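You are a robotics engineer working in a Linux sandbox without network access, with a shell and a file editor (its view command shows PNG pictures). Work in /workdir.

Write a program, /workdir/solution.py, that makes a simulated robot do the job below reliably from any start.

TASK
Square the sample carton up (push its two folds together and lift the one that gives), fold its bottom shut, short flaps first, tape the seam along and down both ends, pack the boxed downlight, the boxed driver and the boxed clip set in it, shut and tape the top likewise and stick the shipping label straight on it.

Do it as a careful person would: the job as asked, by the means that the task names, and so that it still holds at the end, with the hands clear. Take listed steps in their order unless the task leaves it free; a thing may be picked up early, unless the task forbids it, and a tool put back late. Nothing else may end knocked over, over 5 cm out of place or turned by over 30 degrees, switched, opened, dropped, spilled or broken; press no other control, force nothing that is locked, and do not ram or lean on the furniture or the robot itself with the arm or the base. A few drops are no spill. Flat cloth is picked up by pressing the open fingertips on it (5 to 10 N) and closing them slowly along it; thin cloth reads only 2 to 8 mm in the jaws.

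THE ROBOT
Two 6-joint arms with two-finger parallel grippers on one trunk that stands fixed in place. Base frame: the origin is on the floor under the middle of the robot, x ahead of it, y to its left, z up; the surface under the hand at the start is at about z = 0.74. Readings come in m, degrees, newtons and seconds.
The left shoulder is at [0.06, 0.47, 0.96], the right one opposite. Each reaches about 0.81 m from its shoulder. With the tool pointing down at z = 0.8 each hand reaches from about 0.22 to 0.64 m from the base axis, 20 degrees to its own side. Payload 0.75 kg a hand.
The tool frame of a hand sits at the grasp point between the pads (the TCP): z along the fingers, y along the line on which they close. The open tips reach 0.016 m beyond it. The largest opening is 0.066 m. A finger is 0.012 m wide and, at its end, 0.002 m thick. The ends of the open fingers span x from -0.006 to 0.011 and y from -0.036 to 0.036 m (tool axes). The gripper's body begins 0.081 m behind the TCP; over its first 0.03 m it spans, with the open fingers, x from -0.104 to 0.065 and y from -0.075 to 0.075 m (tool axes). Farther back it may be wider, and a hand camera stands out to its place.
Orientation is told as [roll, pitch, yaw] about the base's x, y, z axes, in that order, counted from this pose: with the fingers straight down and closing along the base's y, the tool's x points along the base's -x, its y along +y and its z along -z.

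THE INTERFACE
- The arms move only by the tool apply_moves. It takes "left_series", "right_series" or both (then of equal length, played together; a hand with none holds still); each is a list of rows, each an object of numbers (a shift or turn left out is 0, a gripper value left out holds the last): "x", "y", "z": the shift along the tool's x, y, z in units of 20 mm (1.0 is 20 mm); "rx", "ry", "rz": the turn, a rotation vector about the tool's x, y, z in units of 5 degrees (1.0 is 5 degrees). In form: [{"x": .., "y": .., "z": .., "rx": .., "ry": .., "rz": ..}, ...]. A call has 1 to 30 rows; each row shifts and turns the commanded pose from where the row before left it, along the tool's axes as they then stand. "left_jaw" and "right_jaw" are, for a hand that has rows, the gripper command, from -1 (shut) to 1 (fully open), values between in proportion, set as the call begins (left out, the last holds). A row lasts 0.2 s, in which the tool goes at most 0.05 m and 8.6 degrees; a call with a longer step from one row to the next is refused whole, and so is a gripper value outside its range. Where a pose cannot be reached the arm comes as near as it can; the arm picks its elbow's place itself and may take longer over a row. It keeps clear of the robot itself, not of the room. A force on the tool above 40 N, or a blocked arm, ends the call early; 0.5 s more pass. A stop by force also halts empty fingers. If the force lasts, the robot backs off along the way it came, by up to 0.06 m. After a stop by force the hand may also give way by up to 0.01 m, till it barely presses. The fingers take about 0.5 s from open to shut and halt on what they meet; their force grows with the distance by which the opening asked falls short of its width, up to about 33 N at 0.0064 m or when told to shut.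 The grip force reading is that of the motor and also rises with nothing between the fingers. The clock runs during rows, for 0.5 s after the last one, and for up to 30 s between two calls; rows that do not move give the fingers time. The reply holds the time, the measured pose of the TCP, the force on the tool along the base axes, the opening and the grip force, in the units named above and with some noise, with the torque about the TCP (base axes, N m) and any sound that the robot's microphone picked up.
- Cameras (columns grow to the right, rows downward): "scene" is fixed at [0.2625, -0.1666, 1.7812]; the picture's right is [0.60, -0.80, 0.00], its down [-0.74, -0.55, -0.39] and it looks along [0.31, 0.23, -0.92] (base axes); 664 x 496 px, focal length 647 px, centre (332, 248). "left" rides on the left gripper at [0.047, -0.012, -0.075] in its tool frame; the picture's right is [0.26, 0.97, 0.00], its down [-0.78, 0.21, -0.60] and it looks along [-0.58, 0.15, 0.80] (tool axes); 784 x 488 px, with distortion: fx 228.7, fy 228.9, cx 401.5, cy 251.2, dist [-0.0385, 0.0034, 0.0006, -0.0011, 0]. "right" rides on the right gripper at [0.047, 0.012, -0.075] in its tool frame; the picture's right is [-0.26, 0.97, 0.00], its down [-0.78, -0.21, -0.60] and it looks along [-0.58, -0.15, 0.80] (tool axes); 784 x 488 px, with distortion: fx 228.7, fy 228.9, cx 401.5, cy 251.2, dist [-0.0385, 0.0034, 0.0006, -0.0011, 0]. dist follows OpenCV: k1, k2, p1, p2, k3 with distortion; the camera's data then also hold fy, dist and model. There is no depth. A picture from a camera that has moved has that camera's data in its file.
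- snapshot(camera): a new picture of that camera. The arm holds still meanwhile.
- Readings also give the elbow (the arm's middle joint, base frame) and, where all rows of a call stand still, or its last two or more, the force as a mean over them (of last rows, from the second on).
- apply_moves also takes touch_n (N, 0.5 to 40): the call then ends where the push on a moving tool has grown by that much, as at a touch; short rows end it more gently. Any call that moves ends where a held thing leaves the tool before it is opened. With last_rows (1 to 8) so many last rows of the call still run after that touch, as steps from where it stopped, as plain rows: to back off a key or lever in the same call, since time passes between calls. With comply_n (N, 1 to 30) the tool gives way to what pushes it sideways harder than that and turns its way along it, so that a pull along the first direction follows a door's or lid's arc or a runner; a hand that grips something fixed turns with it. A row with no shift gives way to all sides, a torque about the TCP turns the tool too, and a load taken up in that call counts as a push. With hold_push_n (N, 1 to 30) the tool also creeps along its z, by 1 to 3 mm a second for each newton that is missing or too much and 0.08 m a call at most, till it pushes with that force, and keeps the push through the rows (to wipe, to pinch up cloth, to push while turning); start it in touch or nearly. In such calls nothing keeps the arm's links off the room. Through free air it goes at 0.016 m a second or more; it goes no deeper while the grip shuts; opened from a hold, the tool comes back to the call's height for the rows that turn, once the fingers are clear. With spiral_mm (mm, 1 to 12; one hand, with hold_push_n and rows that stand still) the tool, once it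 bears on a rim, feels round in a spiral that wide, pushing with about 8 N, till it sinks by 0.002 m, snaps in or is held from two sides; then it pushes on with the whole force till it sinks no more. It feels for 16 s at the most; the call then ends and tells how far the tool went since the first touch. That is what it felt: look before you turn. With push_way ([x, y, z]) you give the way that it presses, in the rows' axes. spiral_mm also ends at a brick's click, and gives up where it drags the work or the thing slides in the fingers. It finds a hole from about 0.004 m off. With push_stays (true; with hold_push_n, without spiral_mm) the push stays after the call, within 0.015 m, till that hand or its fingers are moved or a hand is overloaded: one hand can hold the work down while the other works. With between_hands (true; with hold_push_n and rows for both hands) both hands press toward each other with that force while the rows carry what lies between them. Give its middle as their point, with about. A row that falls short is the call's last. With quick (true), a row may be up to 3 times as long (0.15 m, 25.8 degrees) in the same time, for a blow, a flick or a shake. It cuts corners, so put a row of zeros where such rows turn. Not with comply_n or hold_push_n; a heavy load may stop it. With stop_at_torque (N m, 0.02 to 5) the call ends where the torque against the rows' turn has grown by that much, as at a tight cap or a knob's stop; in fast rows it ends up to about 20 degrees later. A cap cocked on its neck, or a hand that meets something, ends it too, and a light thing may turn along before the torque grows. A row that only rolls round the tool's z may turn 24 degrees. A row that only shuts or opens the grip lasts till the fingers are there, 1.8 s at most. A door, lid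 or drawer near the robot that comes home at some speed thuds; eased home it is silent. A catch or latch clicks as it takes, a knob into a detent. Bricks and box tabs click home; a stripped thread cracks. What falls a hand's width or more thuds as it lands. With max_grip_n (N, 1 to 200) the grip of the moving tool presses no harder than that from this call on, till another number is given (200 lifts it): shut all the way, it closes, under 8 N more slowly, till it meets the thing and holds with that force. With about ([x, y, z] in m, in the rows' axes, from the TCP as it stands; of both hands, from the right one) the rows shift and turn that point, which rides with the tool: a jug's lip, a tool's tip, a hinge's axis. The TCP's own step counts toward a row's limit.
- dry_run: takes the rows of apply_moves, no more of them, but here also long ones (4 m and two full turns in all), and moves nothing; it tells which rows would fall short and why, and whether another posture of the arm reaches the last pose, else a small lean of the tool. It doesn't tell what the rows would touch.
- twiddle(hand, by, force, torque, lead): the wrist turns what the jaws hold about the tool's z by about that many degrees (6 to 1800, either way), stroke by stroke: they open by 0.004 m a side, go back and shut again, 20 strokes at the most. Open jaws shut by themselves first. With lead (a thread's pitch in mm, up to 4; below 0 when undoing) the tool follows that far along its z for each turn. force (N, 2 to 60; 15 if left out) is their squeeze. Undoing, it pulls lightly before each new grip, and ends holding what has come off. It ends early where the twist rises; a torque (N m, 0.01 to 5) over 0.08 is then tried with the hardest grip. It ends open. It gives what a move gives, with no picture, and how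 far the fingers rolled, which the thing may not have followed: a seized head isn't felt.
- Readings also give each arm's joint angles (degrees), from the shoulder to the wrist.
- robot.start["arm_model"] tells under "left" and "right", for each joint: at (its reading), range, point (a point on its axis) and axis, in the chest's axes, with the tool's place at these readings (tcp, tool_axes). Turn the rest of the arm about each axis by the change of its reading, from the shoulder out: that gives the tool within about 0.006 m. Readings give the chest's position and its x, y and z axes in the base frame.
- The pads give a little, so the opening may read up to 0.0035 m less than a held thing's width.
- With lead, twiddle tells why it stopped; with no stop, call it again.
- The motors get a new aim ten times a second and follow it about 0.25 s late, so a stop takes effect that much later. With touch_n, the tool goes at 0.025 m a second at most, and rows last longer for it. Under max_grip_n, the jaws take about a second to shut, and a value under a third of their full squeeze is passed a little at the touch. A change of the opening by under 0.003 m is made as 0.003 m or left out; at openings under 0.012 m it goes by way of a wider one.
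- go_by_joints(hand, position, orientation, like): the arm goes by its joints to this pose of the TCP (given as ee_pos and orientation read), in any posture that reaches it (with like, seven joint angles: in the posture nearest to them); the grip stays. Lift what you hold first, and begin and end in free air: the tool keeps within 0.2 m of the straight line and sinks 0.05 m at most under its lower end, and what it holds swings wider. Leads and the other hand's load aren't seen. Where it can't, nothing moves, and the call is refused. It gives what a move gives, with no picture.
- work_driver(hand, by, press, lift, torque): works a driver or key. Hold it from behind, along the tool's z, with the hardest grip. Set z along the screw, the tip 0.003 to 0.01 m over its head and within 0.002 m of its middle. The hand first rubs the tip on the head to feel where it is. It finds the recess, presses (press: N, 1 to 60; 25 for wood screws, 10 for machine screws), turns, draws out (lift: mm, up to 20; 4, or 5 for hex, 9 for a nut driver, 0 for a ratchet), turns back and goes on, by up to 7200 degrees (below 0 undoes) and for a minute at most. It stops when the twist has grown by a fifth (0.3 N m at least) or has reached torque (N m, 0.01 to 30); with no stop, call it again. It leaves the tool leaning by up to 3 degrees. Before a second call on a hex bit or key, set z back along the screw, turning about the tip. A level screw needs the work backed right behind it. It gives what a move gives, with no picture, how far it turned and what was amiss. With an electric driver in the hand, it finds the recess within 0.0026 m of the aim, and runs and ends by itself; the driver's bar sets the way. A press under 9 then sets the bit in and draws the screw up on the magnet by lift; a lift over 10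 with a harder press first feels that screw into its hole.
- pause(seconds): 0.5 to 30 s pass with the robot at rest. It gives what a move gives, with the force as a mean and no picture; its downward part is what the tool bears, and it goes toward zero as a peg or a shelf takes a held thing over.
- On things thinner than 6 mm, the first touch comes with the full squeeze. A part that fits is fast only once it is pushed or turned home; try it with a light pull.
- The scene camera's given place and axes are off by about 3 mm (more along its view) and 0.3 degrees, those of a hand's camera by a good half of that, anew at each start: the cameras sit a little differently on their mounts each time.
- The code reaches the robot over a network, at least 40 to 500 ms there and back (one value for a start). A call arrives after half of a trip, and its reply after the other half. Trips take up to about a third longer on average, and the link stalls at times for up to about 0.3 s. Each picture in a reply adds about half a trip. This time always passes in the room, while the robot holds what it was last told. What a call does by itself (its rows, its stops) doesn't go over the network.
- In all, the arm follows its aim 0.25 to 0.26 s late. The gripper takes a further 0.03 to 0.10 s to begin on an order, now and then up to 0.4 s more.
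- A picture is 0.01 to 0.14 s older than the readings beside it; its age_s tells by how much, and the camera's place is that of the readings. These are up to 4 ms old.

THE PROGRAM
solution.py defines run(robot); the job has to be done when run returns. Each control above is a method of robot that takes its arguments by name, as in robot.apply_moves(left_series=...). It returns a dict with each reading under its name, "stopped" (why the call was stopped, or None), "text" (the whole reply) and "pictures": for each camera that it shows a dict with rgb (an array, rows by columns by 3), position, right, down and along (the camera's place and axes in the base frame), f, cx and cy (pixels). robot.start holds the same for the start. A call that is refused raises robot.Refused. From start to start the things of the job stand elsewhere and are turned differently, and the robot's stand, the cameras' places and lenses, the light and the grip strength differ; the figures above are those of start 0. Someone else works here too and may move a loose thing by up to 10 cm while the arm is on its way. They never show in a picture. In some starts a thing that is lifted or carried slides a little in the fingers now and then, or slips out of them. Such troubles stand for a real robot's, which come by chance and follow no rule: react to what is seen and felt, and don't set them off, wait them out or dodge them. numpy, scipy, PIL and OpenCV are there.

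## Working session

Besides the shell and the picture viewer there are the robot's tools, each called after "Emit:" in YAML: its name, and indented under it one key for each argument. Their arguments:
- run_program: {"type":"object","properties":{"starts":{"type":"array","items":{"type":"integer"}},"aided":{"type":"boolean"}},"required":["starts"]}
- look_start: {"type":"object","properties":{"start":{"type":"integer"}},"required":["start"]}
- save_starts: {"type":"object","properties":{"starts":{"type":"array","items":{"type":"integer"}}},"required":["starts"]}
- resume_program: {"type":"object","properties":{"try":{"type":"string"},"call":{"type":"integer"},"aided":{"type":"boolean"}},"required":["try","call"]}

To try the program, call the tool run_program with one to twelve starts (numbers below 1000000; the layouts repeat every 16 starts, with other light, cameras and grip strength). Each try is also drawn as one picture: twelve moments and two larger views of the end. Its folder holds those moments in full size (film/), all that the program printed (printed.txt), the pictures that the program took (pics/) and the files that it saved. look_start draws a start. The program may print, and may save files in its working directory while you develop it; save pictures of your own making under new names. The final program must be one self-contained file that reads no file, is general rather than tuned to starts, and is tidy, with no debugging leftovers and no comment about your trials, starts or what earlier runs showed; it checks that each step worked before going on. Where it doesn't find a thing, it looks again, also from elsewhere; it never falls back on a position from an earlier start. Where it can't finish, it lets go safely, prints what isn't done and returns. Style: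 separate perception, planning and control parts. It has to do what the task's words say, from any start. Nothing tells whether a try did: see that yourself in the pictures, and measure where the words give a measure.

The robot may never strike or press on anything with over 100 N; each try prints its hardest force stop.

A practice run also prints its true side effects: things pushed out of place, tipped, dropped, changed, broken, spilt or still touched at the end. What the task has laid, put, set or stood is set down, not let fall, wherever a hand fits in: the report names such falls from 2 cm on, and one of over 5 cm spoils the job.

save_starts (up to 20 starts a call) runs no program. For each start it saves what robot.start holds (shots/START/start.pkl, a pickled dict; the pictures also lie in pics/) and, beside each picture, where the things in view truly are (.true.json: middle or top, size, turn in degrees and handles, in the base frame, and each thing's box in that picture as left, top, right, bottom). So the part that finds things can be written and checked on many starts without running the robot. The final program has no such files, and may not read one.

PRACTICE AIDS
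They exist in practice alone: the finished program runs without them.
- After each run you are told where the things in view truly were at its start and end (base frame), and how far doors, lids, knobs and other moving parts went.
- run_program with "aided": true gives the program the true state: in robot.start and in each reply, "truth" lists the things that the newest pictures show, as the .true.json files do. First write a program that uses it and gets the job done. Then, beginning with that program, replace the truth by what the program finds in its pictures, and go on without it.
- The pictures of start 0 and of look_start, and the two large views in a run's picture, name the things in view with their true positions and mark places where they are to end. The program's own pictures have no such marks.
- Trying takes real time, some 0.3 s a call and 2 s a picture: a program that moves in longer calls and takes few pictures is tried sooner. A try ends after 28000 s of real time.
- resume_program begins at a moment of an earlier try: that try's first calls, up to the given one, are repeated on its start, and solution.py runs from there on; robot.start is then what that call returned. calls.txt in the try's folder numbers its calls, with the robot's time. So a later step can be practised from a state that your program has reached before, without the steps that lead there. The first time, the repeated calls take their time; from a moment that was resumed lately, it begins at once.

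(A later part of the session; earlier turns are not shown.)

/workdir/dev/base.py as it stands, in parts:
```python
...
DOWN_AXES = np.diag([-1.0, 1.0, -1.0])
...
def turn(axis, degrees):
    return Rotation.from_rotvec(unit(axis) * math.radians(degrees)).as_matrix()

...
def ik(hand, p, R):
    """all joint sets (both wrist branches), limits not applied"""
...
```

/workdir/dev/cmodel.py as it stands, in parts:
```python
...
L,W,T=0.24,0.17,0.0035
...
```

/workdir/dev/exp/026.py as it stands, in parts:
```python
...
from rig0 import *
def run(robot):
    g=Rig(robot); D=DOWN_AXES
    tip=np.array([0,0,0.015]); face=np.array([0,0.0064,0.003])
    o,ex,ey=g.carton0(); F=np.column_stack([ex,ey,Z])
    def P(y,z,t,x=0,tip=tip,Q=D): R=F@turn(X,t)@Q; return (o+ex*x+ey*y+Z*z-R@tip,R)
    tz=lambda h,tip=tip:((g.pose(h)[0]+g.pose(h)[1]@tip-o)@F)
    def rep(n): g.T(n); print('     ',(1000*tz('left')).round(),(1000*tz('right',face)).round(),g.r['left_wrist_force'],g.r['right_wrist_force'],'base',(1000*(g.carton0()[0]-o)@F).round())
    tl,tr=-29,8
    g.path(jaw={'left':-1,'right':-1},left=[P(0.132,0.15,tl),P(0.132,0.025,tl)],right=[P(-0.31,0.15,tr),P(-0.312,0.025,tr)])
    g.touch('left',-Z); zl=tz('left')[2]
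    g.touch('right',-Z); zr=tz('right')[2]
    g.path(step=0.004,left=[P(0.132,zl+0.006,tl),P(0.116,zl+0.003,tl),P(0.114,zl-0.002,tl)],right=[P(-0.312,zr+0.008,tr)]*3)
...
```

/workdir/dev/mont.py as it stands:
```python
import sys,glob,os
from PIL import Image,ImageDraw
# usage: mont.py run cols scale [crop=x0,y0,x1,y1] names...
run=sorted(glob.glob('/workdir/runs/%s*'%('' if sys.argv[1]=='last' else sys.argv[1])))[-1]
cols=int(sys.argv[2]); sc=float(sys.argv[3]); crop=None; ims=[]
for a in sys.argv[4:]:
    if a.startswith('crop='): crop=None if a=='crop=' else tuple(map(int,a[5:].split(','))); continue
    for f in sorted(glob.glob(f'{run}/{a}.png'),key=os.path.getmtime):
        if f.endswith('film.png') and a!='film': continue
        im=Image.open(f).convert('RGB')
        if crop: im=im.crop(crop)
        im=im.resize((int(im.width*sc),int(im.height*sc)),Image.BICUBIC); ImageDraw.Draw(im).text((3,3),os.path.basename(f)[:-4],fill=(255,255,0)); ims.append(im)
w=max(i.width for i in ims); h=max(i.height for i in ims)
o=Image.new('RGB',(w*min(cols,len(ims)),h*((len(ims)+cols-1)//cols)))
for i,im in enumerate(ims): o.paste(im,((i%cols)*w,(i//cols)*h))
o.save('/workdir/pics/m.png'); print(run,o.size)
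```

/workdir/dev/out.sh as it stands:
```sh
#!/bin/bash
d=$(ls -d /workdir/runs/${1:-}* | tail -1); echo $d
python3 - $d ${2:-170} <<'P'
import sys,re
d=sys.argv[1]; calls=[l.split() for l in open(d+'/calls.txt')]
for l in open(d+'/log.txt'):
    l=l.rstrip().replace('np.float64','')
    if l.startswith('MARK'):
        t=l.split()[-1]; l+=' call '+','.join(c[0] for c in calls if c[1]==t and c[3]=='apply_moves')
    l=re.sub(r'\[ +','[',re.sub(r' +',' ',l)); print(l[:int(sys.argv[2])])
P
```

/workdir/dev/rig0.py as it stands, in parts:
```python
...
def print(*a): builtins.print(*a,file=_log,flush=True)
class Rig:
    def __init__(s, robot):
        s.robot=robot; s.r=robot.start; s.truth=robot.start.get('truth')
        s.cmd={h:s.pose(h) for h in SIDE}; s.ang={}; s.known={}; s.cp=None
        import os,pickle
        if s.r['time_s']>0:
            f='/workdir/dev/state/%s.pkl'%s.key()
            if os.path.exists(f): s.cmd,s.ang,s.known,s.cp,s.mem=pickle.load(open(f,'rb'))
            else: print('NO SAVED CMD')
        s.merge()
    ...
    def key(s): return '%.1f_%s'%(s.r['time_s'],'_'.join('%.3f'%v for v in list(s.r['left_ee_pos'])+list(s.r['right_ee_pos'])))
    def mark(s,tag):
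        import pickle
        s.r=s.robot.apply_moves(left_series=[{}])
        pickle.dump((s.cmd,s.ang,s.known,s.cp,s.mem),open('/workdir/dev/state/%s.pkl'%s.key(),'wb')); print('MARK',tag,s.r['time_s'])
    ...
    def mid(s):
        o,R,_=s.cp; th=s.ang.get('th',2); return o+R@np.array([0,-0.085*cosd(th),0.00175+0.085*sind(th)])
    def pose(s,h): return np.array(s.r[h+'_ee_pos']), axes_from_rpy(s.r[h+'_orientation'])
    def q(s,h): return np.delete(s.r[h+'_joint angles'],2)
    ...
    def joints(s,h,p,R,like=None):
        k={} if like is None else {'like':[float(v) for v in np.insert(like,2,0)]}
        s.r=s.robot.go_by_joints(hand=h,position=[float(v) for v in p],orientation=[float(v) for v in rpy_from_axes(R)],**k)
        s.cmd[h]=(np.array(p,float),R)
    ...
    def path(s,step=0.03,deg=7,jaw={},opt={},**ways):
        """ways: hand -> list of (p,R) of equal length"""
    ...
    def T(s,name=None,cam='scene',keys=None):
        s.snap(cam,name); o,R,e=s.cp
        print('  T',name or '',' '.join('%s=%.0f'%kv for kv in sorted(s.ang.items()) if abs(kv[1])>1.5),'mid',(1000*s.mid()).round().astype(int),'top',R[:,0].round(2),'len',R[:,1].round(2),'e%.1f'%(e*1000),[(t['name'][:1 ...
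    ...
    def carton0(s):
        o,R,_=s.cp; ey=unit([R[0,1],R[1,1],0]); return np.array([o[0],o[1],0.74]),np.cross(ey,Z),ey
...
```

Emit:
resume_program:
  try: "026_start11"
  call: 46
  aided: true

```text
start 11: the program ran to its end; ended at 140 s after 22 calls; force stops 0; side effects: order back is still touched; picture: runs/028_start11/film.png
truly, at the start (base frame, m): sample carton middle [0.378, 0.009, 0.742], turned -102.0 degrees; boxed downlight middle [0.495, 0.324, 0.761], turned -60.0 degrees; sample carton inside top [0.334, 0.018, 0.828], turned -102.0 degrees; boxed driver middle [0.305, 0.422, 0.756], turned 6.0 degrees; boxed clip set middle [0.321, 0.292, 0.755], turned -37.0 degrees; shipping label middle [0.66, -0.255, 0.815], turned -91.0 degrees; sample carton back wall middle [0.343, -0.158, 0.752], turned to 178.0 degrees (shut 90.0, open 0.0); sample carton back bottom flap middle [0.251, -0.138, 0.752], turned to 0.0 degrees (shut 90.0, open 0.0); sample carton left wall middle [0.385, 0.043, 0.749], turned to 2.0 degrees (shut 90.0, open 0.0); sample carton back top flap middle [0.434, -0.177, 0.752], turned to 0.0 degrees (shut 90.0, open 0.0); sample carton front bottom flap middle [0.286, 0.028, 0.742], turned to 0.0 degrees (shut 90.0, open 0.0); sample carton left bottom flap middle [0.297, 0.062, 0.749], turned to 0.0 degrees (shut 90.0, open 0.0); sample carton front top flap middle [0.469, -0.011, 0.742], turned to 0.0 degrees (shut 90.0, open 0.0); sample carton left top flap middle [0.473, 0.024, 0.749], turned to 0.0 degrees (shut 90.0, open 0.0); leaflet middle [0.727, 0.136, 0.873], turned -86.0 degrees; red tape gun middle [0.428, -0.428, 0.769], turned -16.0 degrees
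truly, at the end (base frame, m): sample carton middle [0.324, 0.418, 0.978], turned -77.0 degrees; boxed downlight middle [0.496, 0.331, 0.761], turned -58.0 degrees; boxed driver middle [0.305, 0.422, 0.756], turned 6.0 degrees; boxed clip set middle [0.325, 0.303, 0.755], turned -23.0 degrees; shipping label middle [0.66, -0.255, 0.815], turned -91.0 degrees; sample carton back wall middle [0.339, 0.252, 1.028], turned to 103.1 degrees (shut 90.0, open 0.0); sample carton back top flap middle [0.433, 0.262, 1.035], turned to -1.2 degrees (shut 90.0, open 0.0); sample carton left wall middle [0.318, 0.394, 1.109], turned to 76.9 degrees (shut 90.0, open 0.0); sample carton left top flap middle [0.407, 0.404, 1.115], turned to 0.1 degrees (shut 90.0, open 0.0); sample carton back bottom flap middle [0.247, 0.241, 1.023], turned to -1.2 degrees (shut 90.0, open 0.0); sample carton left bottom flap middle [0.229, 0.384, 1.104], turned to -1.3 degrees (shut 90.0, open 0.0); sample carton front top flap middle [0.417, 0.428, 0.984], turned to 0.3 degrees (shut 90.0, open 0.0); sample carton right wall middle [0.345, 0.276, 0.897], turned to 76.9 degrees (shut 90.0, open 0.0); sample carton front bottom flap middle [0.231, 0.406, 0.972], turned to 1.3 degrees (shut 90.0, open 0.0); sample carton right bottom flap middle [0.256, 0.266, 0.892], turned to 1.2 degrees (shut 90.0, open 0.0); red tape gun middle [0.428, -0.428, 0.769], turned -16.0 degrees
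truly, parts that move: sample carton back wall turns from 90 (shut) to 0 (open) degrees: 178 at the start, 88.8 to 178 on the way, 103.1 at the end; sample carton back bottom flap turns from 90 (shut) to 0 (open) degrees: 0 at the start, -1.7 to 0 on the way, -1.2 at the end; sample carton left wall turns from 90 (shut) to 0 (open) degrees: 2 at the start, 2 to 91.2 on the way, 76.9 at the end; sample carton back top flap turns from 90 (shut) to 0 (open) degrees: 0 at the start, -6.8 to 0 on the way, -1.2 at the end; sample carton front bottom flap turns from 90 (shut) to 0 (open) degrees: 0 at the start, 0 to 1.3 on the way, 1.3 at the end; sample carton left bottom flap turns from 90 (shut) to 0 (open) degrees: 0 at the start, -1.3 to 0 on the way, -1.3 at the end; sample carton front top flap turns from 90 (shut) to 0 (open) degrees: 0 at the start, 0 to 10.9 on the way, 0.3 at the end; sample carton left top flap turns from 90 (shut) to 0 (open) degrees: 0 at the start, -10.2 to 0.1 on the way, 0.1 at the end
```

```bash
cd /workdir; dev/out.sh 028 260; python3 dev/mont.py last 3 0.5 up rot end
```

```text
/workdir/runs/028_start11
 T a th=91 mid [362 -89 829] top [0.95 -0.32 0. ] len [0.32 0.95 0. ] e0.5
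 T pre th=91 mid [362 -89 829] top [0.95 -0.32 0. ] len [0.32 0.95 -0. ] e0.6
 [-4. 149. -0.] [1. -148. 1.] [-4.1, 2.0, 1.3] [-1.7, -1.5, 1.7] [30. 46. 88. 78. 66. -128.] [22. 10. 150. 114. 39. -156.]
 T sq th=68 mid [360 -93 838] top [0.95 -0.3 0. ] len [0.3 0.95 -0.1 ] e0.4
 [3. 122. -1.] [1. -114. -2.] [-3.5, 6.1, 3.1] [-2.4, -4.8, 0.3] [33. 47. 85. 79. 63. -126.] [29. 12. 144. 119. 36. -154.]
 T sq2 th=52 mid [359 -100 844] top [0.95 -0.32 -0. ] len [0.31 0.93 -0.2 ] e0.5
 [4. 109. -2.] [5. -103. -4.] [-2.4, 10.4, 3.1] [-4.5, -11.2, 2.5] [34. 48. 84. 80. 62. -125.] [30. 14. 142. 120. 34. -152.]
time_s: 110.3
left_ee_pos: [0.4046, 0.0256, 0.8334]
left_orientation: [-0.7, -64.6, -107.6]
left_wrist_force: [-2.4, 10.4, 3.1]
left_mean force: [-3.73, 6.97, 2.68]
left_ft_torque: [0.0, -0.03, -0.3]
left_opening: 0.0517
left_grip_force: 0.3
left_joint angles: [34.2, 47.6, 0.0, 84.1, 79.8, 62.0, -125.2]
left_elbow: [0.2762, 0.3231, 1.119]
right_ee_pos: [0.329, -0.1988, 0.8345]
right_orientation: [0.2, -50.0, 69.7]
right_wrist_force: [-4.5, -11.2, 2.5]
right_mean force: [-3.88, -6.49, 1.71]
right_ft_torque: [0.37, -0.07, 0.14]
right_opening: 0.0
right_grip_force: 16.8
right_joint angles: [30.5, 13.8, 0.0, 142.2, 119.9, 34.2, -152.5]
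right_elbow: [0.172, -0.404, 1.2369]
left joints allow a turn about the tool's z of: [50.0, -300.0]
right joints allow a turn about the tool's z of: [320.0, -20.0]
chest position: [0.0002, -0.0001, 0.9601]
chest axes: [[1.0, 0.0, 0.0], [0.0, 1.0, 0.0], [0.0, 0.0, 1.0]]
stops so far: 3, the hardest at 47 N
 T up th=28 mid [356 -71 889] top [0.91 -0.41 0. ] len [0.34 0.74 -0.58] e0.5
 [-1. 62. 87.] [-0. -62. 85.] [0.4, 1.6, -2.1] [-0.9, -1.4, -3.9] [39. 40. 79. 75. 62. -108.] [36. 1. 132. 85. 26. -108.]
 T mv th=2 mid [415 37 896] top [1. 0.04 -0. ] len [-0.03 0.67 -0.74] e0.6
 [-6. 30. 44.] [27. -33. 52.] [5.7, 2.2, 0.0] [-5.7, -11.6, 3.9] [35. 28. 100. 88. 47. -118.] [35. 29. 87. 59. 46. -90.]
 T rot ft=4 lt=-4 th=2 mid [424 44 890] top [0.96 0.03 -0.27] len [-0.18 0.81 -0.56] e0.6
 [37. 26. 57.] [27. -16. 43.] [5.0, 10.5, 3.8] [-0.3, -11.5, -0.6] [31. 40. 97. 118. 67. -53.] [31. 39. 87. 91. 61. -93.]
 T down bb=-2 bt=-7 ft=11 lt=-10 rb=2 th=2 mid [428 42 852] top [0.98 0.12 -0.18] len [-0.19 0.86 -0.48] e0.5
 [40. 24. 19.] [34. -25. -8.] [-4.9, 18.0, 25.9] [-7.2, -22.5, 4.2] [31. 47. 94. 121. 70. -57.] [30. 46. 87. 95. 62. -101.]
 T rel ft=3 lt=-3 th=2 mid [384 66 847] top [1. 0.02 -0.06] len [-0.05 0.88 -0.48] e0.6
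 [-9. 44. 18.] [2. -59. -17.] [5.5, -8.5, 17.7] [4.6, 3.4, -2.6] [30. 44. 102. 115. 77. -63.] [27. 43. 96. 93. 67. -105.]
 T end th=77 mid [331 336 1004] top [0.99 0.11 0.07] len [-0.11 0.48 0.87] e0.5
 [-62. 280. 200.] [-59. -281. 194.] [-2.1, 1.3, -2.5] [0.6, 0.0, -2.7] [33. 0. 84. 0. 98. 32.] [32. 1. 84. 0. 98. 32.]
MARK stand 139.5 call 68
/workdir/runs/028_start11 (996, 248)
```

View /workdir/pics/m.png

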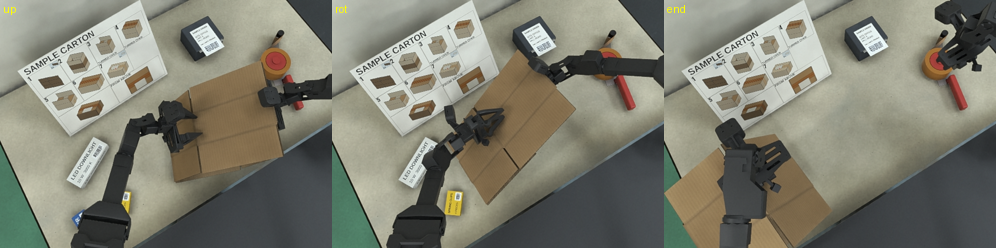

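```bash
cd /workdir
cat > solution.py <<'E'
import sys; sys.path.insert(0,'/workdir/dev')
from rig0 import *
def run(robot):
    g=Rig(robot); D=DOWN_AXES; tip=np.array([0,0,0.015])
    g.T('a'); m=g.mid(); o,ex,ey=g.carton0(); F=np.column_stack([ex,ey,Z])
    tz=lambda h:((g.pose(h)[0]+g.pose(h)[1]@tip-m)@F)
    def rep(n):
        g.T(n); print('     ',(1000*tz('left')).round(),(1000*tz('right')).round(),g.r['left_wrist_force'],g.r['right_wrist_force'],g.q('left').round(),g.q('right').round())
        if abs(g.ang['th']-90)>25: raise SystemExit
    def Lp(c,F,y,a=0,z=0,w=0.02): R=F@turn(Y,a-90)@turn(X,-90)@turn(Z,-90)@D; return (c+F@[0,y,z]+F@turn(Y,a)@Z*w-R@tip,R)
    def Rp(c,F,y,a=0,t=30,z=0,w=0.02): R=F@turn(X,90-t)@turn(Z,90)@D; return (c+F@[0,-y,z]+F@turn(Y,a)@Z*w-R@tip,R)
    p,R=Lp(m,F,0.2,z=0.14); print(ik('left',p,R))
    g.joints('left',p,R,like=ik('left',p,R)[1])
    g.path(jaw={'left':1,'right':-1},left=[Lp(m,F,0.19,z=0.12),Lp(m,F,0.15,z=0.005)],right=[Rp(m,F,0.19,z=0.12),Rp(m,F,0.15,z=0.0)]); rep('pre')
    g.path(step=0.005,left=[Lp(m,F,0.112,z=0.005)],right=[Rp(m,F,0.112,z=0.0)]); rep('sq')
    B={}; s=0.10
    g.path(step=0.005,opt=B,left=[Lp(m,F,s,z=0.005)],right=[Rp(m,F,s,z=0.0)]); rep('sq2')
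    g.path(step=0.008,opt=B,left=[Lp(m,F,s,z=0.11)],right=[Rp(m,F,s,z=0.095)]); rep('up')
    m2=np.array([0.42,0.0,0.74+0.137]); F2=np.eye(3)
    g.path(step=0.01,opt=B,left=[Lp(m2,F2,s,z=0.06)],right=[Rp(m2,F2,s,z=0.045)])
    m=m2;F=F2; rep('mv')
    A=range(10,91,10)
    g.path(deg=5,opt=B,left=[Lp(m,F,s,a,0.06) for a in A],right=[Rp(m,F,s,a,30-a/9,0.045) for a in A]); rep('rot')
    g.path(step=0.004,opt=B,left=[Lp(m,F,s,90,0.0)],right=[Rp(m,F,s,90,20,-0.005)]); rep('down')
    g.path(step=0.006,left=[Lp(m,F,0.18,90,0.0)],right=[Rp(m,F,0.18,90,20,-0.005)]); rep('rel')
    g.path(jaw={'left':-1},left=[Lp(m,F,0.23,90,0.15)],right=[Rp(m,F,0.21,90,30,0.15)])
    g.joints('left',np.array([0.36,0.30,1.1]),D,like=ik('left',np.array([0.36,0.30,1.1]),D)[0]); g.joints('right',np.array([0.36,-0.28,1.1]),D); rep('end'); g.mark('stand')
E
cat > dev/wrap.txt <<'E'
E
python3 - <<'E'
s=open('/workdir/solution.py').read()
s=s.replace("def run(robot):","def main(robot):")+"def run(robot):\n    try: main(robot)\n    except SystemExit: print('EXIT')\n"
open('/workdir/solution.py','w').write(s)
E
```

```text
(no output)
```

Emit:
resume_program:
  try: "026_start11"
  call: 46
  aided: true

```text
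start 11: the program ran to its end; ended at 134 s after 18 calls; force stops 0; side effects: order back top is still touched; order back is still touched; picture: runs/029_start11/film.png
truly, at the start (base frame, m): sample carton middle [0.378, 0.009, 0.742], turned -102.0 degrees; boxed downlight middle [0.495, 0.324, 0.761], turned -60.0 degrees; sample carton inside top [0.334, 0.018, 0.828], turned -102.0 degrees; boxed driver middle [0.305, 0.422, 0.756], turned 6.0 degrees; boxed clip set middle [0.321, 0.292, 0.755], turned -37.0 degrees; shipping label middle [0.66, -0.255, 0.815], turned -91.0 degrees; sample carton back wall middle [0.343, -0.158, 0.752], turned to 178.0 degrees (shut 90.0, open 0.0); sample carton back bottom flap middle [0.251, -0.138, 0.752], turned to 0.0 degrees (shut 90.0, open 0.0); sample carton left wall middle [0.385, 0.043, 0.749], turned to 2.0 degrees (shut 90.0, open 0.0); sample carton back top flap middle [0.434, -0.177, 0.752], turned to 0.0 degrees (shut 90.0, open 0.0); sample carton front bottom flap middle [0.286, 0.028, 0.742], turned to 0.0 degrees (shut 90.0, open 0.0); sample carton left bottom flap middle [0.297, 0.062, 0.749], turned to 0.0 degrees (shut 90.0, open 0.0); sample carton front top flap middle [0.469, -0.011, 0.742], turned to 0.0 degrees (shut 90.0, open 0.0); sample carton left top flap middle [0.473, 0.024, 0.749], turned to 0.0 degrees (shut 90.0, open 0.0); leaflet middle [0.727, 0.136, 0.873], turned -86.0 degrees; red tape gun middle [0.428, -0.428, 0.769], turned -16.0 degrees
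truly, at the end (base frame, m): sample carton middle [0.376, -0.105, 0.745], turned -107.0 degrees; boxed downlight middle [0.495, 0.324, 0.761], turned -60.0 degrees; boxed driver middle [0.305, 0.422, 0.756], turned 6.0 degrees; boxed clip set middle [0.321, 0.292, 0.755], turned -37.0 degrees; shipping label middle [0.66, -0.255, 0.815], turned -91.0 degrees; sample carton back top flap middle [0.422, -0.221, 0.869], turned to 34.5 degrees (shut 90.0, open 0.0); sample carton back wall middle [0.339, -0.195, 0.888], turned to 124.9 degrees (shut 90.0, open 0.0); sample carton right top flap middle [0.402, -0.303, 0.813], turned to -18.6 degrees (shut 90.0, open 0.0); sample carton front top flap middle [0.466, -0.133, 0.752], turned to 0.8 degrees (shut 90.0, open 0.0); sample carton left top flap middle [0.479, -0.061, 0.824], turned to -0.0 degrees (shut 90.0, open 0.0); sample carton left wall middle [0.394, -0.034, 0.818], turned to 55.1 degrees (shut 90.0, open 0.0); sample carton back bottom flap middle [0.249, -0.167, 0.882], turned to 0.1 degrees (shut 90.0, open 0.0); sample carton right bottom flap middle [0.236, -0.239, 0.81], turned to 0.7 degrees (shut 90.0, open 0.0); sample carton left bottom flap middle [0.308, -0.007, 0.812], turned to -0.0 degrees (shut 90.0, open 0.0); sample carton front bottom flap middle [0.287, -0.077, 0.742], turned to 3.3 degrees (shut 90.0, open 0.0); red tape gun middle [0.428, -0.428, 0.769], turned -16.0 degrees
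truly, parts that move: sample carton back wall turns from 90 (shut) to 0 (open) degrees: 178 at the start, 87.2 to 178 on the way, 124.9 at the end; sample carton back bottom flap turns from 90 (shut) to 0 (open) degrees: 0 at the start, 0 to 0.1 on the way, 0.1 at the end; sample carton left wall turns from 90 (shut) to 0 (open) degrees: 2 at the start, 2 to 92.8 on the way, 55.1 at the end; sample carton back top flap turns from 90 (shut) to 0 (open) degrees: 0 at the start, 0 to 41.2 on the way, 34.5 at the end; sample carton front bottom flap turns from 90 (shut) to 0 (open) degrees: 0 at the start, 0 to 3.3 on the way, 3.3 at the end; sample carton left bottom flap turns from 90 (shut) to 0 (open) degrees: 0 at the start, 0 to 0 on the way, -0 at the end; sample carton front top flap turns from 90 (shut) to 0 (open) degrees: 0 at the start, 0 to 3.4 on the way, 0.8 at the end; sample carton left top flap turns from 90 (shut) to 0 (open) degrees: 0 at the start, 0 to 0 on the way, -0 at the end
```

```bash
cd /workdir; dev/out.sh 029 260; python3 dev/mont.py last 3 0.5 up rot end
```

```text
/workdir/runs/029_start11
 T a th=91 mid [362 -89 829] top [0.95 -0.32 0. ] len [0.32 0.95 0. ] e0.5
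[array([20.93175857, 36.28153334, 90.08128183, 91.18151973,
 88.39577926, 143.62064252]), array([20.93175857, 36.28153334, 90.08128183, -88.81848027,
 -88.39577926, -36.37935748])]
 T pre th=91 mid [362 -89 829] top [0.95 -0.32 0. ] len [0.32 0.95 -0. ] e0.6
 [-4. 152. 16.] [-0. -150. 24.] [-4.4, 1.4, 1.9] [-2.5, -1.4, 1.9] [27. 55. 86. -84. -85. -50.] [18. 10. 152. 117. 51. -162.]
 T sq th=90 mid [366 -88 829] top [0.94 -0.35 -0. ] len [0.35 0.94 0. ] e0.5
 [4. 128. 16.] [2. -117. 21.] [-3.0, 9.2, 2.7] [-4.4, -8.1, 1.8] [30. 56. 84. -81. -82. -50.] [25. 12. 148. 123. 47. -161.]
 T sq2 th=90 mid [375 -86 829] top [0.92 -0.39 -0. ] len [0.39 0.92 -0. ] e0.6
 [17. 133. 16.] [3. -110. 16.] [-0.6, 14.4, 3.9] [-8.3, -14.3, 1.8] [29. 56. 83. -80. -81. -49.] [27. 13. 147. 125. 46. -160.]
 T up th=88 mid [353 -120 829] top [0.94 -0.33 -0. ] len [0.33 0.94 0. ] e0.6
 [-0. 101. 110.] [-0. -101. 113.] [4.0, -2.4, -2.6] [0.6, -0.8, -2.9] [33. 44. 86. -82. -79. -39.] [28. -6. 142. 100. 38. -127.]
 T mv th=88 mid [353 -120 829] top [0.94 -0.33 -0. ] len [0.33 0.94 0. ] e0.6
 [-3. 98. 66.] [-2. -101. 69.] [3.0, -2.9, -2.8] [-3.7, -2.7, 0.0] [24. 32. 110. -72. -75. -53.] [27. 19. 106. 77. 52. -114.]
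 T rot bt=11 th=90 mid [359 -120 832] top [0.94 -0.33 -0.06] len [0.33 0.94 -0. ] e0.5
 [15. 99. 53.] [24. -98. 62.] [-3.6, 1.4, 1.8] [-0.9, -1.2, 7.4] [23. 35. 107. -72. -76. 36.] [24. 27. 103. 91. 60. -127.]
 T down bt=41 th=93 mid [360 -115 831] top [0.94 -0.33 -0.06] len [0.33 0.94 0. ] e0.4
 [14. 100. -8.] [33. -93. 40.] [-3.7, 0.9, 3.2] [-2.9, -0.6, 29.1] [23. 45. 105. -71. -78. 30.] [24. 32. 103. 96. 61. -133.]
 T rel bt=34 fb=3 rt=-19 th=55 mid [357 -150 817] top [0.95 -0.3 0.06] len [0.3 0.95 0. ] e0.4
 [17. 178. -14.] [27. -176. 12.] [3.7, -0.8, -3.9] [0.5, -0.6, 8.6] [12. 44. 110. -80. -84. 28.] [13. 31. 110. 88. 67. -139.]
EXIT
/workdir/runs/029_start11 (664, 248)
```

```bash
cd /workdir; python3 dev/mont.py 029 3 1.0 crop=200,60,620,400 pre sq2 up
```

```text
/workdir/runs/029_start11 (1260, 340)
```

View /workdir/pics/m.png

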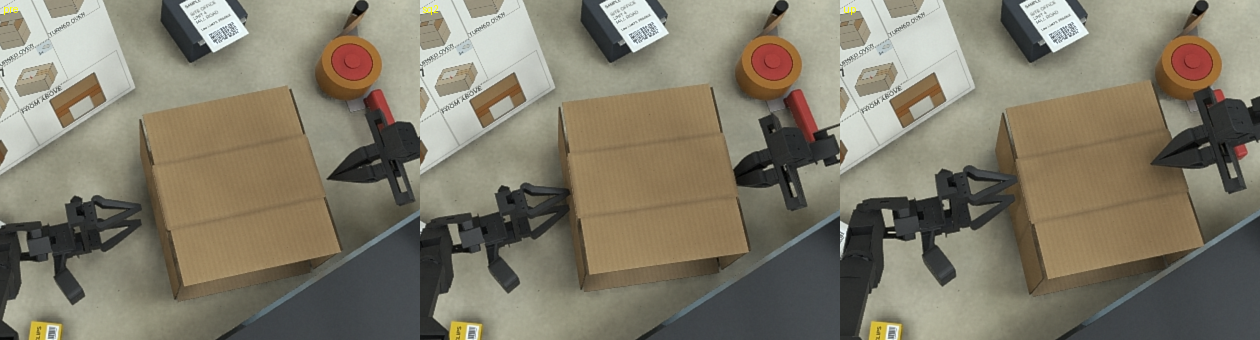

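```bash
cd /workdir; python3 - <<'E'
s=open('/workdir/solution.py').read()
a=s.index("    g.path(step=0.008,opt=B,left=[Lp(m,F,s,z=0.11)]"); b=s.index("def run(robot)")
s=s[:a]+"""    g.mark('sq2')
    for z in (0.01,0.02,0.03,0.04,0.05):
        g.path(step=0.005,left=[Lp(m,F,s,z=0.005+z)],right=[Rp(m,F,s,z=z)]); rep('z%d'%(z*1000))
"""+s[b:]
open('/workdir/solution.py','w').write(s)
E
```

```text
(no output)
```

Emit:
resume_program:
  try: "026_start11"
  call: 46
  aided: true

```text
start 11: the program ran to its end; ended at 122 s after 19 calls; force stops 0; side effects: order right is still touched; order left is still touched; picture: runs/030_start11/film.png
truly, at the start (base frame, m): sample carton middle [0.378, 0.009, 0.742], turned -102.0 degrees; boxed downlight middle [0.495, 0.324, 0.761], turned -60.0 degrees; sample carton inside top [0.334, 0.018, 0.828], turned -102.0 degrees; boxed driver middle [0.305, 0.422, 0.756], turned 6.0 degrees; boxed clip set middle [0.321, 0.292, 0.755], turned -37.0 degrees; shipping label middle [0.66, -0.255, 0.815], turned -91.0 degrees; sample carton back wall middle [0.343, -0.158, 0.752], turned to 178.0 degrees (shut 90.0, open 0.0); sample carton back bottom flap middle [0.251, -0.138, 0.752], turned to 0.0 degrees (shut 90.0, open 0.0); sample carton left wall middle [0.385, 0.043, 0.749], turned to 2.0 degrees (shut 90.0, open 0.0); sample carton back top flap middle [0.434, -0.177, 0.752], turned to 0.0 degrees (shut 90.0, open 0.0); sample carton front bottom flap middle [0.286, 0.028, 0.742], turned to 0.0 degrees (shut 90.0, open 0.0); sample carton left bottom flap middle [0.297, 0.062, 0.749], turned to 0.0 degrees (shut 90.0, open 0.0); sample carton front top flap middle [0.469, -0.011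, 0.742], turned to 0.0 degrees (shut 90.0, open 0.0); sample carton left top flap middle [0.473, 0.024, 0.749], turned to 0.0 degrees (shut 90.0, open 0.0); leaflet middle [0.727, 0.136, 0.873], turned -86.0 degrees; red tape gun middle [0.428, -0.428, 0.769], turned -16.0 degrees
truly, at the end (base frame, m): sample carton middle [0.376, -0.087, 0.762], turned -114.0 degrees; boxed downlight middle [0.495, 0.324, 0.761], turned -60.0 degrees; boxed driver middle [0.305, 0.422, 0.756], turned 6.0 degrees; boxed clip set middle [0.321, 0.292, 0.755], turned -37.0 degrees; shipping label middle [0.66, -0.255, 0.815], turned -91.0 degrees; sample carton left wall middle [0.425, 0.024, 0.87], turned to 100.9 degrees (shut 90.0, open 0.0); sample carton right wall middle [0.328, -0.195, 0.829], turned to 100.9 degrees (shut 90.0, open 0.0); sample carton left bottom flap middle [0.343, 0.06, 0.87], turned to -0.0 degrees (shut 90.0, open 0.0); sample carton left top flap middle [0.507, -0.013, 0.87], turned to -0.0 degrees (shut 90.0, open 0.0); sample carton right bottom flap middle [0.246, -0.159, 0.828], turned to 0.0 degrees (shut 90.0, open 0.0); sample carton right top flap middle [0.41, -0.232, 0.828], turned to 0.0 degrees (shut 90.0, open 0.0); sample carton back wall middle [0.377, -0.085, 0.936], turned to 79.1 degrees (shut 90.0, open 0.0); sample carton back bottom flap middle [0.291, -0.047, 0.936], turned to 0.0 degrees (shut 90.0, open 0.0); sample carton back top flap middle [0.463, -0.123, 0.936], turned to 0.0 degrees (shut 90.0, open 0.0); sample carton front bottom flap middle [0.29, -0.049, 0.762], turned to 0.2 degrees (shut 90.0, open 0.0); red tape gun middle [0.428, -0.428, 0.769], turned -16.0 degrees
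truly, parts that move: sample carton back wall turns from 90 (shut) to 0 (open) degrees: 178 at the start, 79.1 to 178 on the way, 79.1 at the end; sample carton back bottom flap turns from 90 (shut) to 0 (open) degrees: 0 at the start, 0 to 0 on the way, 0 at the end; sample carton left wall turns from 90 (shut) to 0 (open) degrees: 2 at the start, 2 to 100.9 on the way, 100.9 at the end; sample carton back top flap turns from 90 (shut) to 0 (open) degrees: 0 at the start, 0 to 0 on the way, 0 at the end; sample carton front bottom flap turns from 90 (shut) to 0 (open) degrees: 0 at the start, 0 to 0.2 on the way, 0.2 at the end; sample carton left bottom flap turns from 90 (shut) to 0 (open) degrees: 0 at the start, 0 to 0 on the way, -0 at the end; sample carton front top flap turns from 90 (shut) to 0 (open) degrees: 0 at the start, 0 to 1.1 on the way, 1.1 at the end; sample carton left top flap turns from 90 (shut) to 0 (open) degrees: 0 at the start, 0 to 0 on the way, -0 at the end
```

```bash
cd /workdir; dev/out.sh 030 260 | tail -13
```

```text
 T sq2 th=90 mid [375 -86 829] top [0.92 -0.39 -0. ] len [0.39 0.92 0. ] e0.6
 [17. 133. 17.] [4. -110. 17.] [0.1, 14.3, 3.8] [-8.4, -14.5, 1.8] [29. 56. 83. -80. -80. -50.] [26. 14. 147. 124. 46. -160.]
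MARK sq2 114.6 call 55
 T z10 th=90 mid [376 -86 829] top [0.92 -0.4 -0.01] len [0.4 0.92 -0. ] e0.5
 [18. 134. 17.] [1. -110. 21.] [6.6, 9.2, -1.7] [-6.4, -10.7, -4.0] [29. 56. 83. -79. -80. -49.] [27. 12. 146. 123. 45. -158.]
 T z20 th=92 mid [376 -86 833] top [0.92 -0.39 -0.01] len [0.39 0.92 0.03] e0.5
 [19. 134. 24.] [2. -110. 31.] [9.0, 7.5, -5.5] [-5.6, -11.4, -4.2] [29. 55. 84. -80. -80. -48.] [27. 10. 146. 121. 43. -154.]
 T z30 th=95 mid [377 -86 838] top [0.92 -0.4 -0.01] len [0.4 0.91 0.07] e0.5
 [19. 134. 35.] [2. -109. 40.] [9.3, 7.0, -3.9] [-4.8, -11.3, -4.1] [29. 54. 84. -80. -80. -47.] [27. 8. 146. 118. 42. -152.]
 T z40 th=98 mid [377 -85 844] top [0.92 -0.4 -0.01] len [0.4 0.91 0.12] e0.5
 [20. 133. 46.] [2. -108. 52.] [8.9, 6.2, -3.8] [-4.1, -10.3, -4.1] [29. 52. 85. -80. -80. -46.] [27. 5. 146. 116. 41. -148.]
 T z50 th=101 mid [376 -86 849] top [0.91 -0.41 -0. ] len [0.4 0.9 0.17] e0.5
 [19. 132. 57.] [1. -108. 63.] [8.9, 5.8, -2.6] [-4.2, -7.6, -3.4] [29. 51. 85. -80. -80. -45.] [27. 3. 145. 113. 40. -144.]
```

```bash
cd /workdir
cat > dev/rig0_add.txt <<'E'
E
cat >> dev/rig0.py <<'E'
def safe(main):
    def run(robot):
        try: main(robot)
        except SystemExit: print('EXIT')
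    return run
E
rm dev/wrap.txt dev/rig0_add.txt
cat > solution.py <<'E'
import sys; sys.path.insert(0,'/workdir/dev')
from rig0 import *
@safe
def run(robot):
    g=Rig(robot); D=DOWN_AXES; tip=np.array([0,0,0.015])
    g.T('a'); m=g.mid(); o,ex,ey=g.carton0(); F=np.column_stack([ex,ey,Z])
    tz=lambda h:((g.pose(h)[0]+g.pose(h)[1]@tip-m)@F)
    def rep(n):
        g.T(n); print('     ',(1000*tz('left')).round(),(1000*tz('right')).round(),g.r['left_wrist_force'],g.r['right_wrist_force'],g.q('right').round())
        if abs(g.ang['th']-90)>25: raise SystemExit
    def Lp(c,F,y,a=0,z=0,w=0.02): R=F@turn(Y,a-90)@turn(X,-90)@turn(Z,-90)@D; return (c+F@[0,y,z]+F@turn(Y,a)@Z*w-R@tip,R)
    def Rp(c,F,y,a=0,t=30,z=0,w=0.02): R=F@turn(Y,a)@turn(X,90-t)@turn(Z,90)@D; return (c+F@[0,-y,z]+Z*w-R@tip,R)
    m=m+F@[0,0.008,0]
    for t,jaw,a in ((0,-1,0),(10,-1,0),(20,0,0),(0,0,0),(30,-1,45)):
        g.path(step=0.01,jaw={'right':jaw},left=[Lp(m,F,0.135,z=0.003)],right=[Rp(m,F,0.14,a,t)])
        g.path(step=0.005,left=[Lp(m,F,0.09,z=0.003)],right=[Rp(m,F,0.112,a,t)]); rep('sq_%d_%d'%(t,jaw))
        g.path(step=0.005,left=[Lp(m,F,0.09,z=0.043)],right=[Rp(m,F,0.112,a,t,0.04)]); rep('up')
        g.path(step=0.005,left=[Lp(m,F,0.09,z=0.003)],right=[Rp(m,F,0.112,a,t)])
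E
```

```text
(no output)
```

Emit:
resume_program:
  try: "030_start11"
  call: 55
  aided: true

```text
start 11: the program ran to its end; ended at 115 s after 1 calls; force stops 0; side effects: order right is still touched; order left is still touched; picture: runs/031_start11/film.png
truly, at the start (base frame, m): sample carton middle [0.378, 0.009, 0.742], turned -102.0 degrees; boxed downlight middle [0.495, 0.324, 0.761], turned -60.0 degrees; sample carton inside top [0.334, 0.018, 0.828], turned -102.0 degrees; boxed driver middle [0.305, 0.422, 0.756], turned 6.0 degrees; boxed clip set middle [0.321, 0.292, 0.755], turned -37.0 degrees; shipping label middle [0.66, -0.255, 0.815], turned -91.0 degrees; sample carton back wall middle [0.343, -0.158, 0.752], turned to 178.0 degrees (shut 90.0, open 0.0); sample carton back bottom flap middle [0.251, -0.138, 0.752], turned to 0.0 degrees (shut 90.0, open 0.0); sample carton left wall middle [0.385, 0.043, 0.749], turned to 2.0 degrees (shut 90.0, open 0.0); sample carton back top flap middle [0.434, -0.177, 0.752], turned to 0.0 degrees (shut 90.0, open 0.0); sample carton front bottom flap middle [0.286, 0.028, 0.742], turned to 0.0 degrees (shut 90.0, open 0.0); sample carton left bottom flap middle [0.297, 0.062, 0.749], turned to 0.0 degrees (shut 90.0, open 0.0); sample carton front top flap middle [0.469, -0.011, 0.742], turned to 0.0 degrees (shut 90.0, open 0.0); sample carton left top flap middle [0.473, 0.024, 0.749], turned to 0.0 degrees (shut 90.0, open 0.0); leaflet middle [0.727, 0.136, 0.873], turned -86.0 degrees; red tape gun middle [0.428, -0.428, 0.769], turned -16.0 degrees
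truly, at the end (base frame, m): sample carton middle [0.375, -0.086, 0.742], turned -113.0 degrees; boxed downlight middle [0.495, 0.324, 0.761], turned -60.0 degrees; boxed driver middle [0.305, 0.422, 0.756], turned 6.0 degrees; boxed clip set middle [0.321, 0.292, 0.755], turned -37.0 degrees; shipping label middle [0.66, -0.255, 0.815], turned -91.0 degrees; sample carton right wall middle [0.327, -0.198, 0.829], turned to 90.2 degrees (shut 90.0, open 0.0); sample carton left wall middle [0.424, 0.026, 0.829], turned to 90.2 degrees (shut 90.0, open 0.0); sample carton left bottom flap middle [0.341, 0.062, 0.829], turned to -0.0 degrees (shut 90.0, open 0.0); sample carton right bottom flap middle [0.245, -0.162, 0.829], turned to 0.0 degrees (shut 90.0, open 0.0); sample carton right top flap middle [0.41, -0.233, 0.828], turned to 0.0 degrees (shut 90.0, open 0.0); sample carton left top flap middle [0.506, -0.009, 0.829], turned to -0.0 degrees (shut 90.0, open 0.0); sample carton back wall middle [0.376, -0.085, 0.915], turned to 89.8 degrees (shut 90.0, open 0.0); sample carton back bottom flap middle [0.29, -0.048, 0.915], turned to 0.0 degrees (shut 90.0, open 0.0); sample carton back top flap middle [0.462, -0.122, 0.915], turned to 0.0 degrees (shut 90.0, open 0.0); sample carton front bottom flap middle [0.289, -0.049, 0.742], turned to 0.2 degrees (shut 90.0, open 0.0); red tape gun middle [0.428, -0.428, 0.769], turned -16.0 degrees
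truly, parts that move: sample carton back wall turns from 90 (shut) to 0 (open) degrees: 178 at the start, 88.8 to 178 on the way, 89.8 at the end; sample carton back bottom flap turns from 90 (shut) to 0 (open) degrees: 0 at the start, 0 to 0 on the way, 0 at the end; sample carton left wall turns from 90 (shut) to 0 (open) degrees: 2 at the start, 2 to 91.2 on the way, 90.2 at the end; sample carton back top flap turns from 90 (shut) to 0 (open) degrees: 0 at the start, 0 to 0 on the way, 0 at the end; sample carton front bottom flap turns from 90 (shut) to 0 (open) degrees: 0 at the start, 0 to 0.2 on the way, 0.2 at the end; sample carton left bottom flap turns from 90 (shut) to 0 (open) degrees: 0 at the start, 0 to 0 on the way, -0 at the end; sample carton front top flap turns from 90 (shut) to 0 (open) degrees: 0 at the start, 0 to 1.1 on the way, 1.1 at the end; sample carton left top flap turns from 90 (shut) to 0 (open) degrees: 0 at the start, 0 to 0 on the way, -0 at the end
```

```bash
cd /workdir; dev/out.sh 031 260
```

```text
/workdir/runs/031_start11
NO SAVED CMD
 T a th=90 mid [376 -86 829] top [0.92 -0.39 -0. ] len [0.39 0.92 -0. ] e0.5
LIMIT right 1 5 [0.322 -0.212 0.851] [23. 23. 150. 132. 67. -174.]
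EXIT
```

```bash
cd /workdir; python3 - <<'E'
s=open('/workdir/dev/rig0.py').read()
s=s.replace("""            f='/workdir/dev/state/%s.pkl'%s.key()
""","""            me=np.array([float(v) for v in s.key().split('_')]); f='none'
            import glob
            for c in sorted(glob.glob('/workdir/dev/state/*.pkl'),key=os.path.getmtime):
                d=np.abs(np.array([float(v) for v in os.path.basename(c)[:-4].split('_')])-me)
                if d[0]<1.0 and d[1:].max()<0.0035: f=c
""")
open('/workdir/dev/rig0.py','w').write(s)
s=open('/workdir/solution.py').read()
s=s.replace("((0,-1,0),(10,-1,0),(20,0,0),(0,0,0),(30,-1,45))","((0,-1,30),(10,-1,30),(20,0,30),(0,0,30),(30,-1,60))").replace("R=F@turn(Y,a)@turn(X,90-t)@turn(Z,90)@D","R=F@turn(X,90-t)@turn(Z,90+a)@D")
open('/workdir/solution.py','w').write(s)
E
python3 - <<'E'
import sys; sys.path.insert(0,'/workdir/dev')
from base import *
F=turn(Z,-23)
for a in (-30,0,30):
    R=F@turn(X,90)@turn(Z,90+a)@DOWN_AXES; print(a,[q.round() for q in ik('right',np.array([.32,-.21,.85]),R)])
E
```

```text
-30 [array([  23.,   41.,  147.,  135.,   96., -156.]), array([ 23.,  41., 147., -45., -96.,  24.])]
0 [array([ 23.,  41., 147., 135.,  96., 174.]), array([ 23.,  41., 147., -45., -96.,  -6.])]
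30 [array([ 23.,  41., 147., 135.,  96., 144.]), array([ 23.,  41., 147., -45., -96., -36.])]
```

```bash
cd /workdir; sed -i 's/turn(Z,90+a)@D/turn(Z,90-a)@D/' solution.py
```

```text
(no output)
```

Emit:
resume_program:
  try: "030_start11"
  call: 55
  aided: true

```text
start 11: the program ran to its end; ended at 163 s after 31 calls; force stops 0; side effects: order right is still touched; order left is still touched; picture: runs/032_start11/film.png
truly, at the start (base frame, m): sample carton middle [0.378, 0.009, 0.742], turned -102.0 degrees; boxed downlight middle [0.495, 0.324, 0.761], turned -60.0 degrees; sample carton inside top [0.334, 0.018, 0.828], turned -102.0 degrees; boxed driver middle [0.305, 0.422, 0.756], turned 6.0 degrees; boxed clip set middle [0.321, 0.292, 0.755], turned -37.0 degrees; shipping label middle [0.66, -0.255, 0.815], turned -91.0 degrees; sample carton back wall middle [0.343, -0.158, 0.752], turned to 178.0 degrees (shut 90.0, open 0.0); sample carton back bottom flap middle [0.251, -0.138, 0.752], turned to 0.0 degrees (shut 90.0, open 0.0); sample carton left wall middle [0.385, 0.043, 0.749], turned to 2.0 degrees (shut 90.0, open 0.0); sample carton back top flap middle [0.434, -0.177, 0.752], turned to 0.0 degrees (shut 90.0, open 0.0); sample carton front bottom flap middle [0.286, 0.028, 0.742], turned to 0.0 degrees (shut 90.0, open 0.0); sample carton left bottom flap middle [0.297, 0.062, 0.749], turned to 0.0 degrees (shut 90.0, open 0.0); sample carton front top flap middle [0.469, -0.011, 0.742], turned to 0.0 degrees (shut 90.0, open 0.0); sample carton left top flap middle [0.473, 0.024, 0.749], turned to 0.0 degrees (shut 90.0, open 0.0); leaflet middle [0.727, 0.136, 0.873], turned -86.0 degrees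; red tape gun middle [0.428, -0.428, 0.769], turned -16.0 degrees
truly, at the end (base frame, m): sample carton middle [0.406, -0.091, 0.744], turned -117.0 degrees; boxed downlight middle [0.495, 0.324, 0.761], turned -60.0 degrees; boxed driver middle [0.305, 0.422, 0.756], turned 6.0 degrees; boxed clip set middle [0.321, 0.292, 0.755], turned -37.0 degrees; shipping label middle [0.66, -0.255, 0.815], turned -91.0 degrees; sample carton left wall middle [0.461, 0.018, 0.832], turned to 91.2 degrees (shut 90.0, open 0.0); sample carton right wall middle [0.352, -0.199, 0.829], turned to 91.2 degrees (shut 90.0, open 0.0); sample carton left bottom flap middle [0.381, 0.059, 0.832], turned to -0.0 degrees (shut 90.0, open 0.0); sample carton right bottom flap middle [0.271, -0.159, 0.829], turned to 0.0 degrees (shut 90.0, open 0.0); sample carton right top flap middle [0.432, -0.24, 0.828], turned to 0.0 degrees (shut 90.0, open 0.0); sample carton left top flap middle [0.542, -0.023, 0.832], turned to -0.0 degrees (shut 90.0, open 0.0); sample carton back wall middle [0.407, -0.09, 0.917], turned to 88.8 degrees (shut 90.0, open 0.0); sample carton back bottom flap middle [0.323, -0.048, 0.917], turned to 0.0 degrees (shut 90.0, open 0.0); sample carton front bottom flap middle [0.322, -0.049, 0.744], turned to 0.2 degrees (shut 90.0, open 0.0); sample carton back top flap middle [0.491, -0.132, 0.917], turned to 0.0 degrees (shut 90.0, open 0.0); red tape gun middle [0.428, -0.428, 0.769], turned -16.0 degrees
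truly, parts that move: sample carton back wall turns from 90 (shut) to 0 (open) degrees: 178 at the start, 79.9 to 178 on the way, 88.8 at the end; sample carton back bottom flap turns from 90 (shut) to 0 (open) degrees: 0 at the start, 0 to 0 on the way, 0 at the end; sample carton left wall turns from 90 (shut) to 0 (open) degrees: 2 at the start, 2 to 100.1 on the way, 91.2 at the end; sample carton back top flap turns from 90 (shut) to 0 (open) degrees: 0 at the start, 0 to 0 on the way, 0 at the end; sample carton front bottom flap turns from 90 (shut) to 0 (open) degrees: 0 at the start, 0 to 0.2 on the way, 0.2 at the end; sample carton left bottom flap turns from 90 (shut) to 0 (open) degrees: 0 at the start, 0 to 0 on the way, -0 at the end; sample carton front top flap turns from 90 (shut) to 0 (open) degrees: 0 at the start, 0 to 0 on the way, 0 at the end; sample carton left top flap turns from 90 (shut) to 0 (open) degrees: 0 at the start, 0 to 0 on the way, -0 at the end
```

```bash
cd /workdir; dev/out.sh 032 260
```

```text
/workdir/runs/032_start11
 T a th=90 mid [376 -86 829] top [0.92 -0.39 -0. ] len [0.39 0.92 -0. ] e0.5
 T sq_0_-1 th=91 mid [390 -77 829] top [0.89 -0.46 -0. ] len [0.46 0.89 0. ] e0.6
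 [17. 131. 13.] [3. -116. 26.] [0.5, 14.5, 2.9] [-9.7, -16.5, 5.4] [25. 41. 146. 139. 96. -153.]
 T up th=90 mid [393 -75 857] top [0.89 -0.46 -0.01] len [0.46 0.89 -0.02] e0.5
 [19. 134. 40.] [6. -113. 57.] [12.6, 8.2, -4.7] [-5.3, -10.4, -6.3] [25. 31. 148. 139. 89. -149.]
 T sq_10_-1 th=91 mid [392 -81 830] top [0.88 -0.48 -0. ] len [0.48 0.88 0.01] e0.5
 [16. 128. 12.] [4. -117. 21.] [0.3, 14.6, 1.2] [-10.3, -14.3, 4.5] [25. 31. 148. 139. 79. -149.]
 T up th=89 mid [396 -80 861] top [0.88 -0.47 -0.01] len [0.47 0.88 -0.03] e0.6
 [19. 131. 39.] [7. -114. 57.] [11.7, 8.0, -6.1] [-3.1, -10.7, -5.7] [25. 21. 149. 138. 72. -142.]
 T sq_20_0 th=91 mid [389 -83 830] top [0.86 -0.52 0. ] len [0.52 0.86 0.01] e0.5
 [15. 126. 12.] [-2. -118. 19.] [0.8, 13.0, 1.8] [-9.4, -13.1, 3.3] [27. 21. 149. 138. 62. -143.]
 T up th=100 mid [390 -82 846] top [0.85 -0.53 -0. ] len [0.52 0.84 0.14] e0.6
 [17. 127. 44.] [1. -115. 56.] [10.4, 5.5, -4.1] [-3.7, -6.6, -3.5] [28. 12. 149. 134. 55. -134.]
 T sq_0_0 th=92 mid [397 -81 830] top [0.86 -0.52 -0. ] len [0.52 0.86 0.01] e0.6
 [16. 132. 12.] [7. -117. 25.] [-0.2, 15.7, 2.3] [-11.1, -16.4, 5.4] [25. 40. 146. 139. 95. -154.]
 T up th=90 mid [400 -80 858] top [0.86 -0.51 -0.01] len [0.51 0.86 -0.01] e0.5
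 [18. 134. 39.] [11. -115. 57.] [11.3, 9.2, -4.3] [-3.9, -11.8, -5.9] [25. 31. 148. 140. 89. -149.]
 T sq_30_-1 th=90 mid [403 -93 829] top [0.9 -0.44 0. ] len [0.44 0.9 0. ] e0.5
 [11. 122. 11.] [3. -121. 18.] [-1.4, 12.0, 2.7] [-7.8, -12.4, 2.2] [29. 13. 147. 133. 44. -103.]
 T up th=98 mid [404 -93 844] top [0.9 -0.44 0. ] len [0.44 0.89 0.13] e0.5
 [14. 122. 41.] [2. -119. 52.] [9.2, 5.1, -3.8] [-4.2, -8.0, -3.8] [29. 5. 146. 125. 39. -92.]
```

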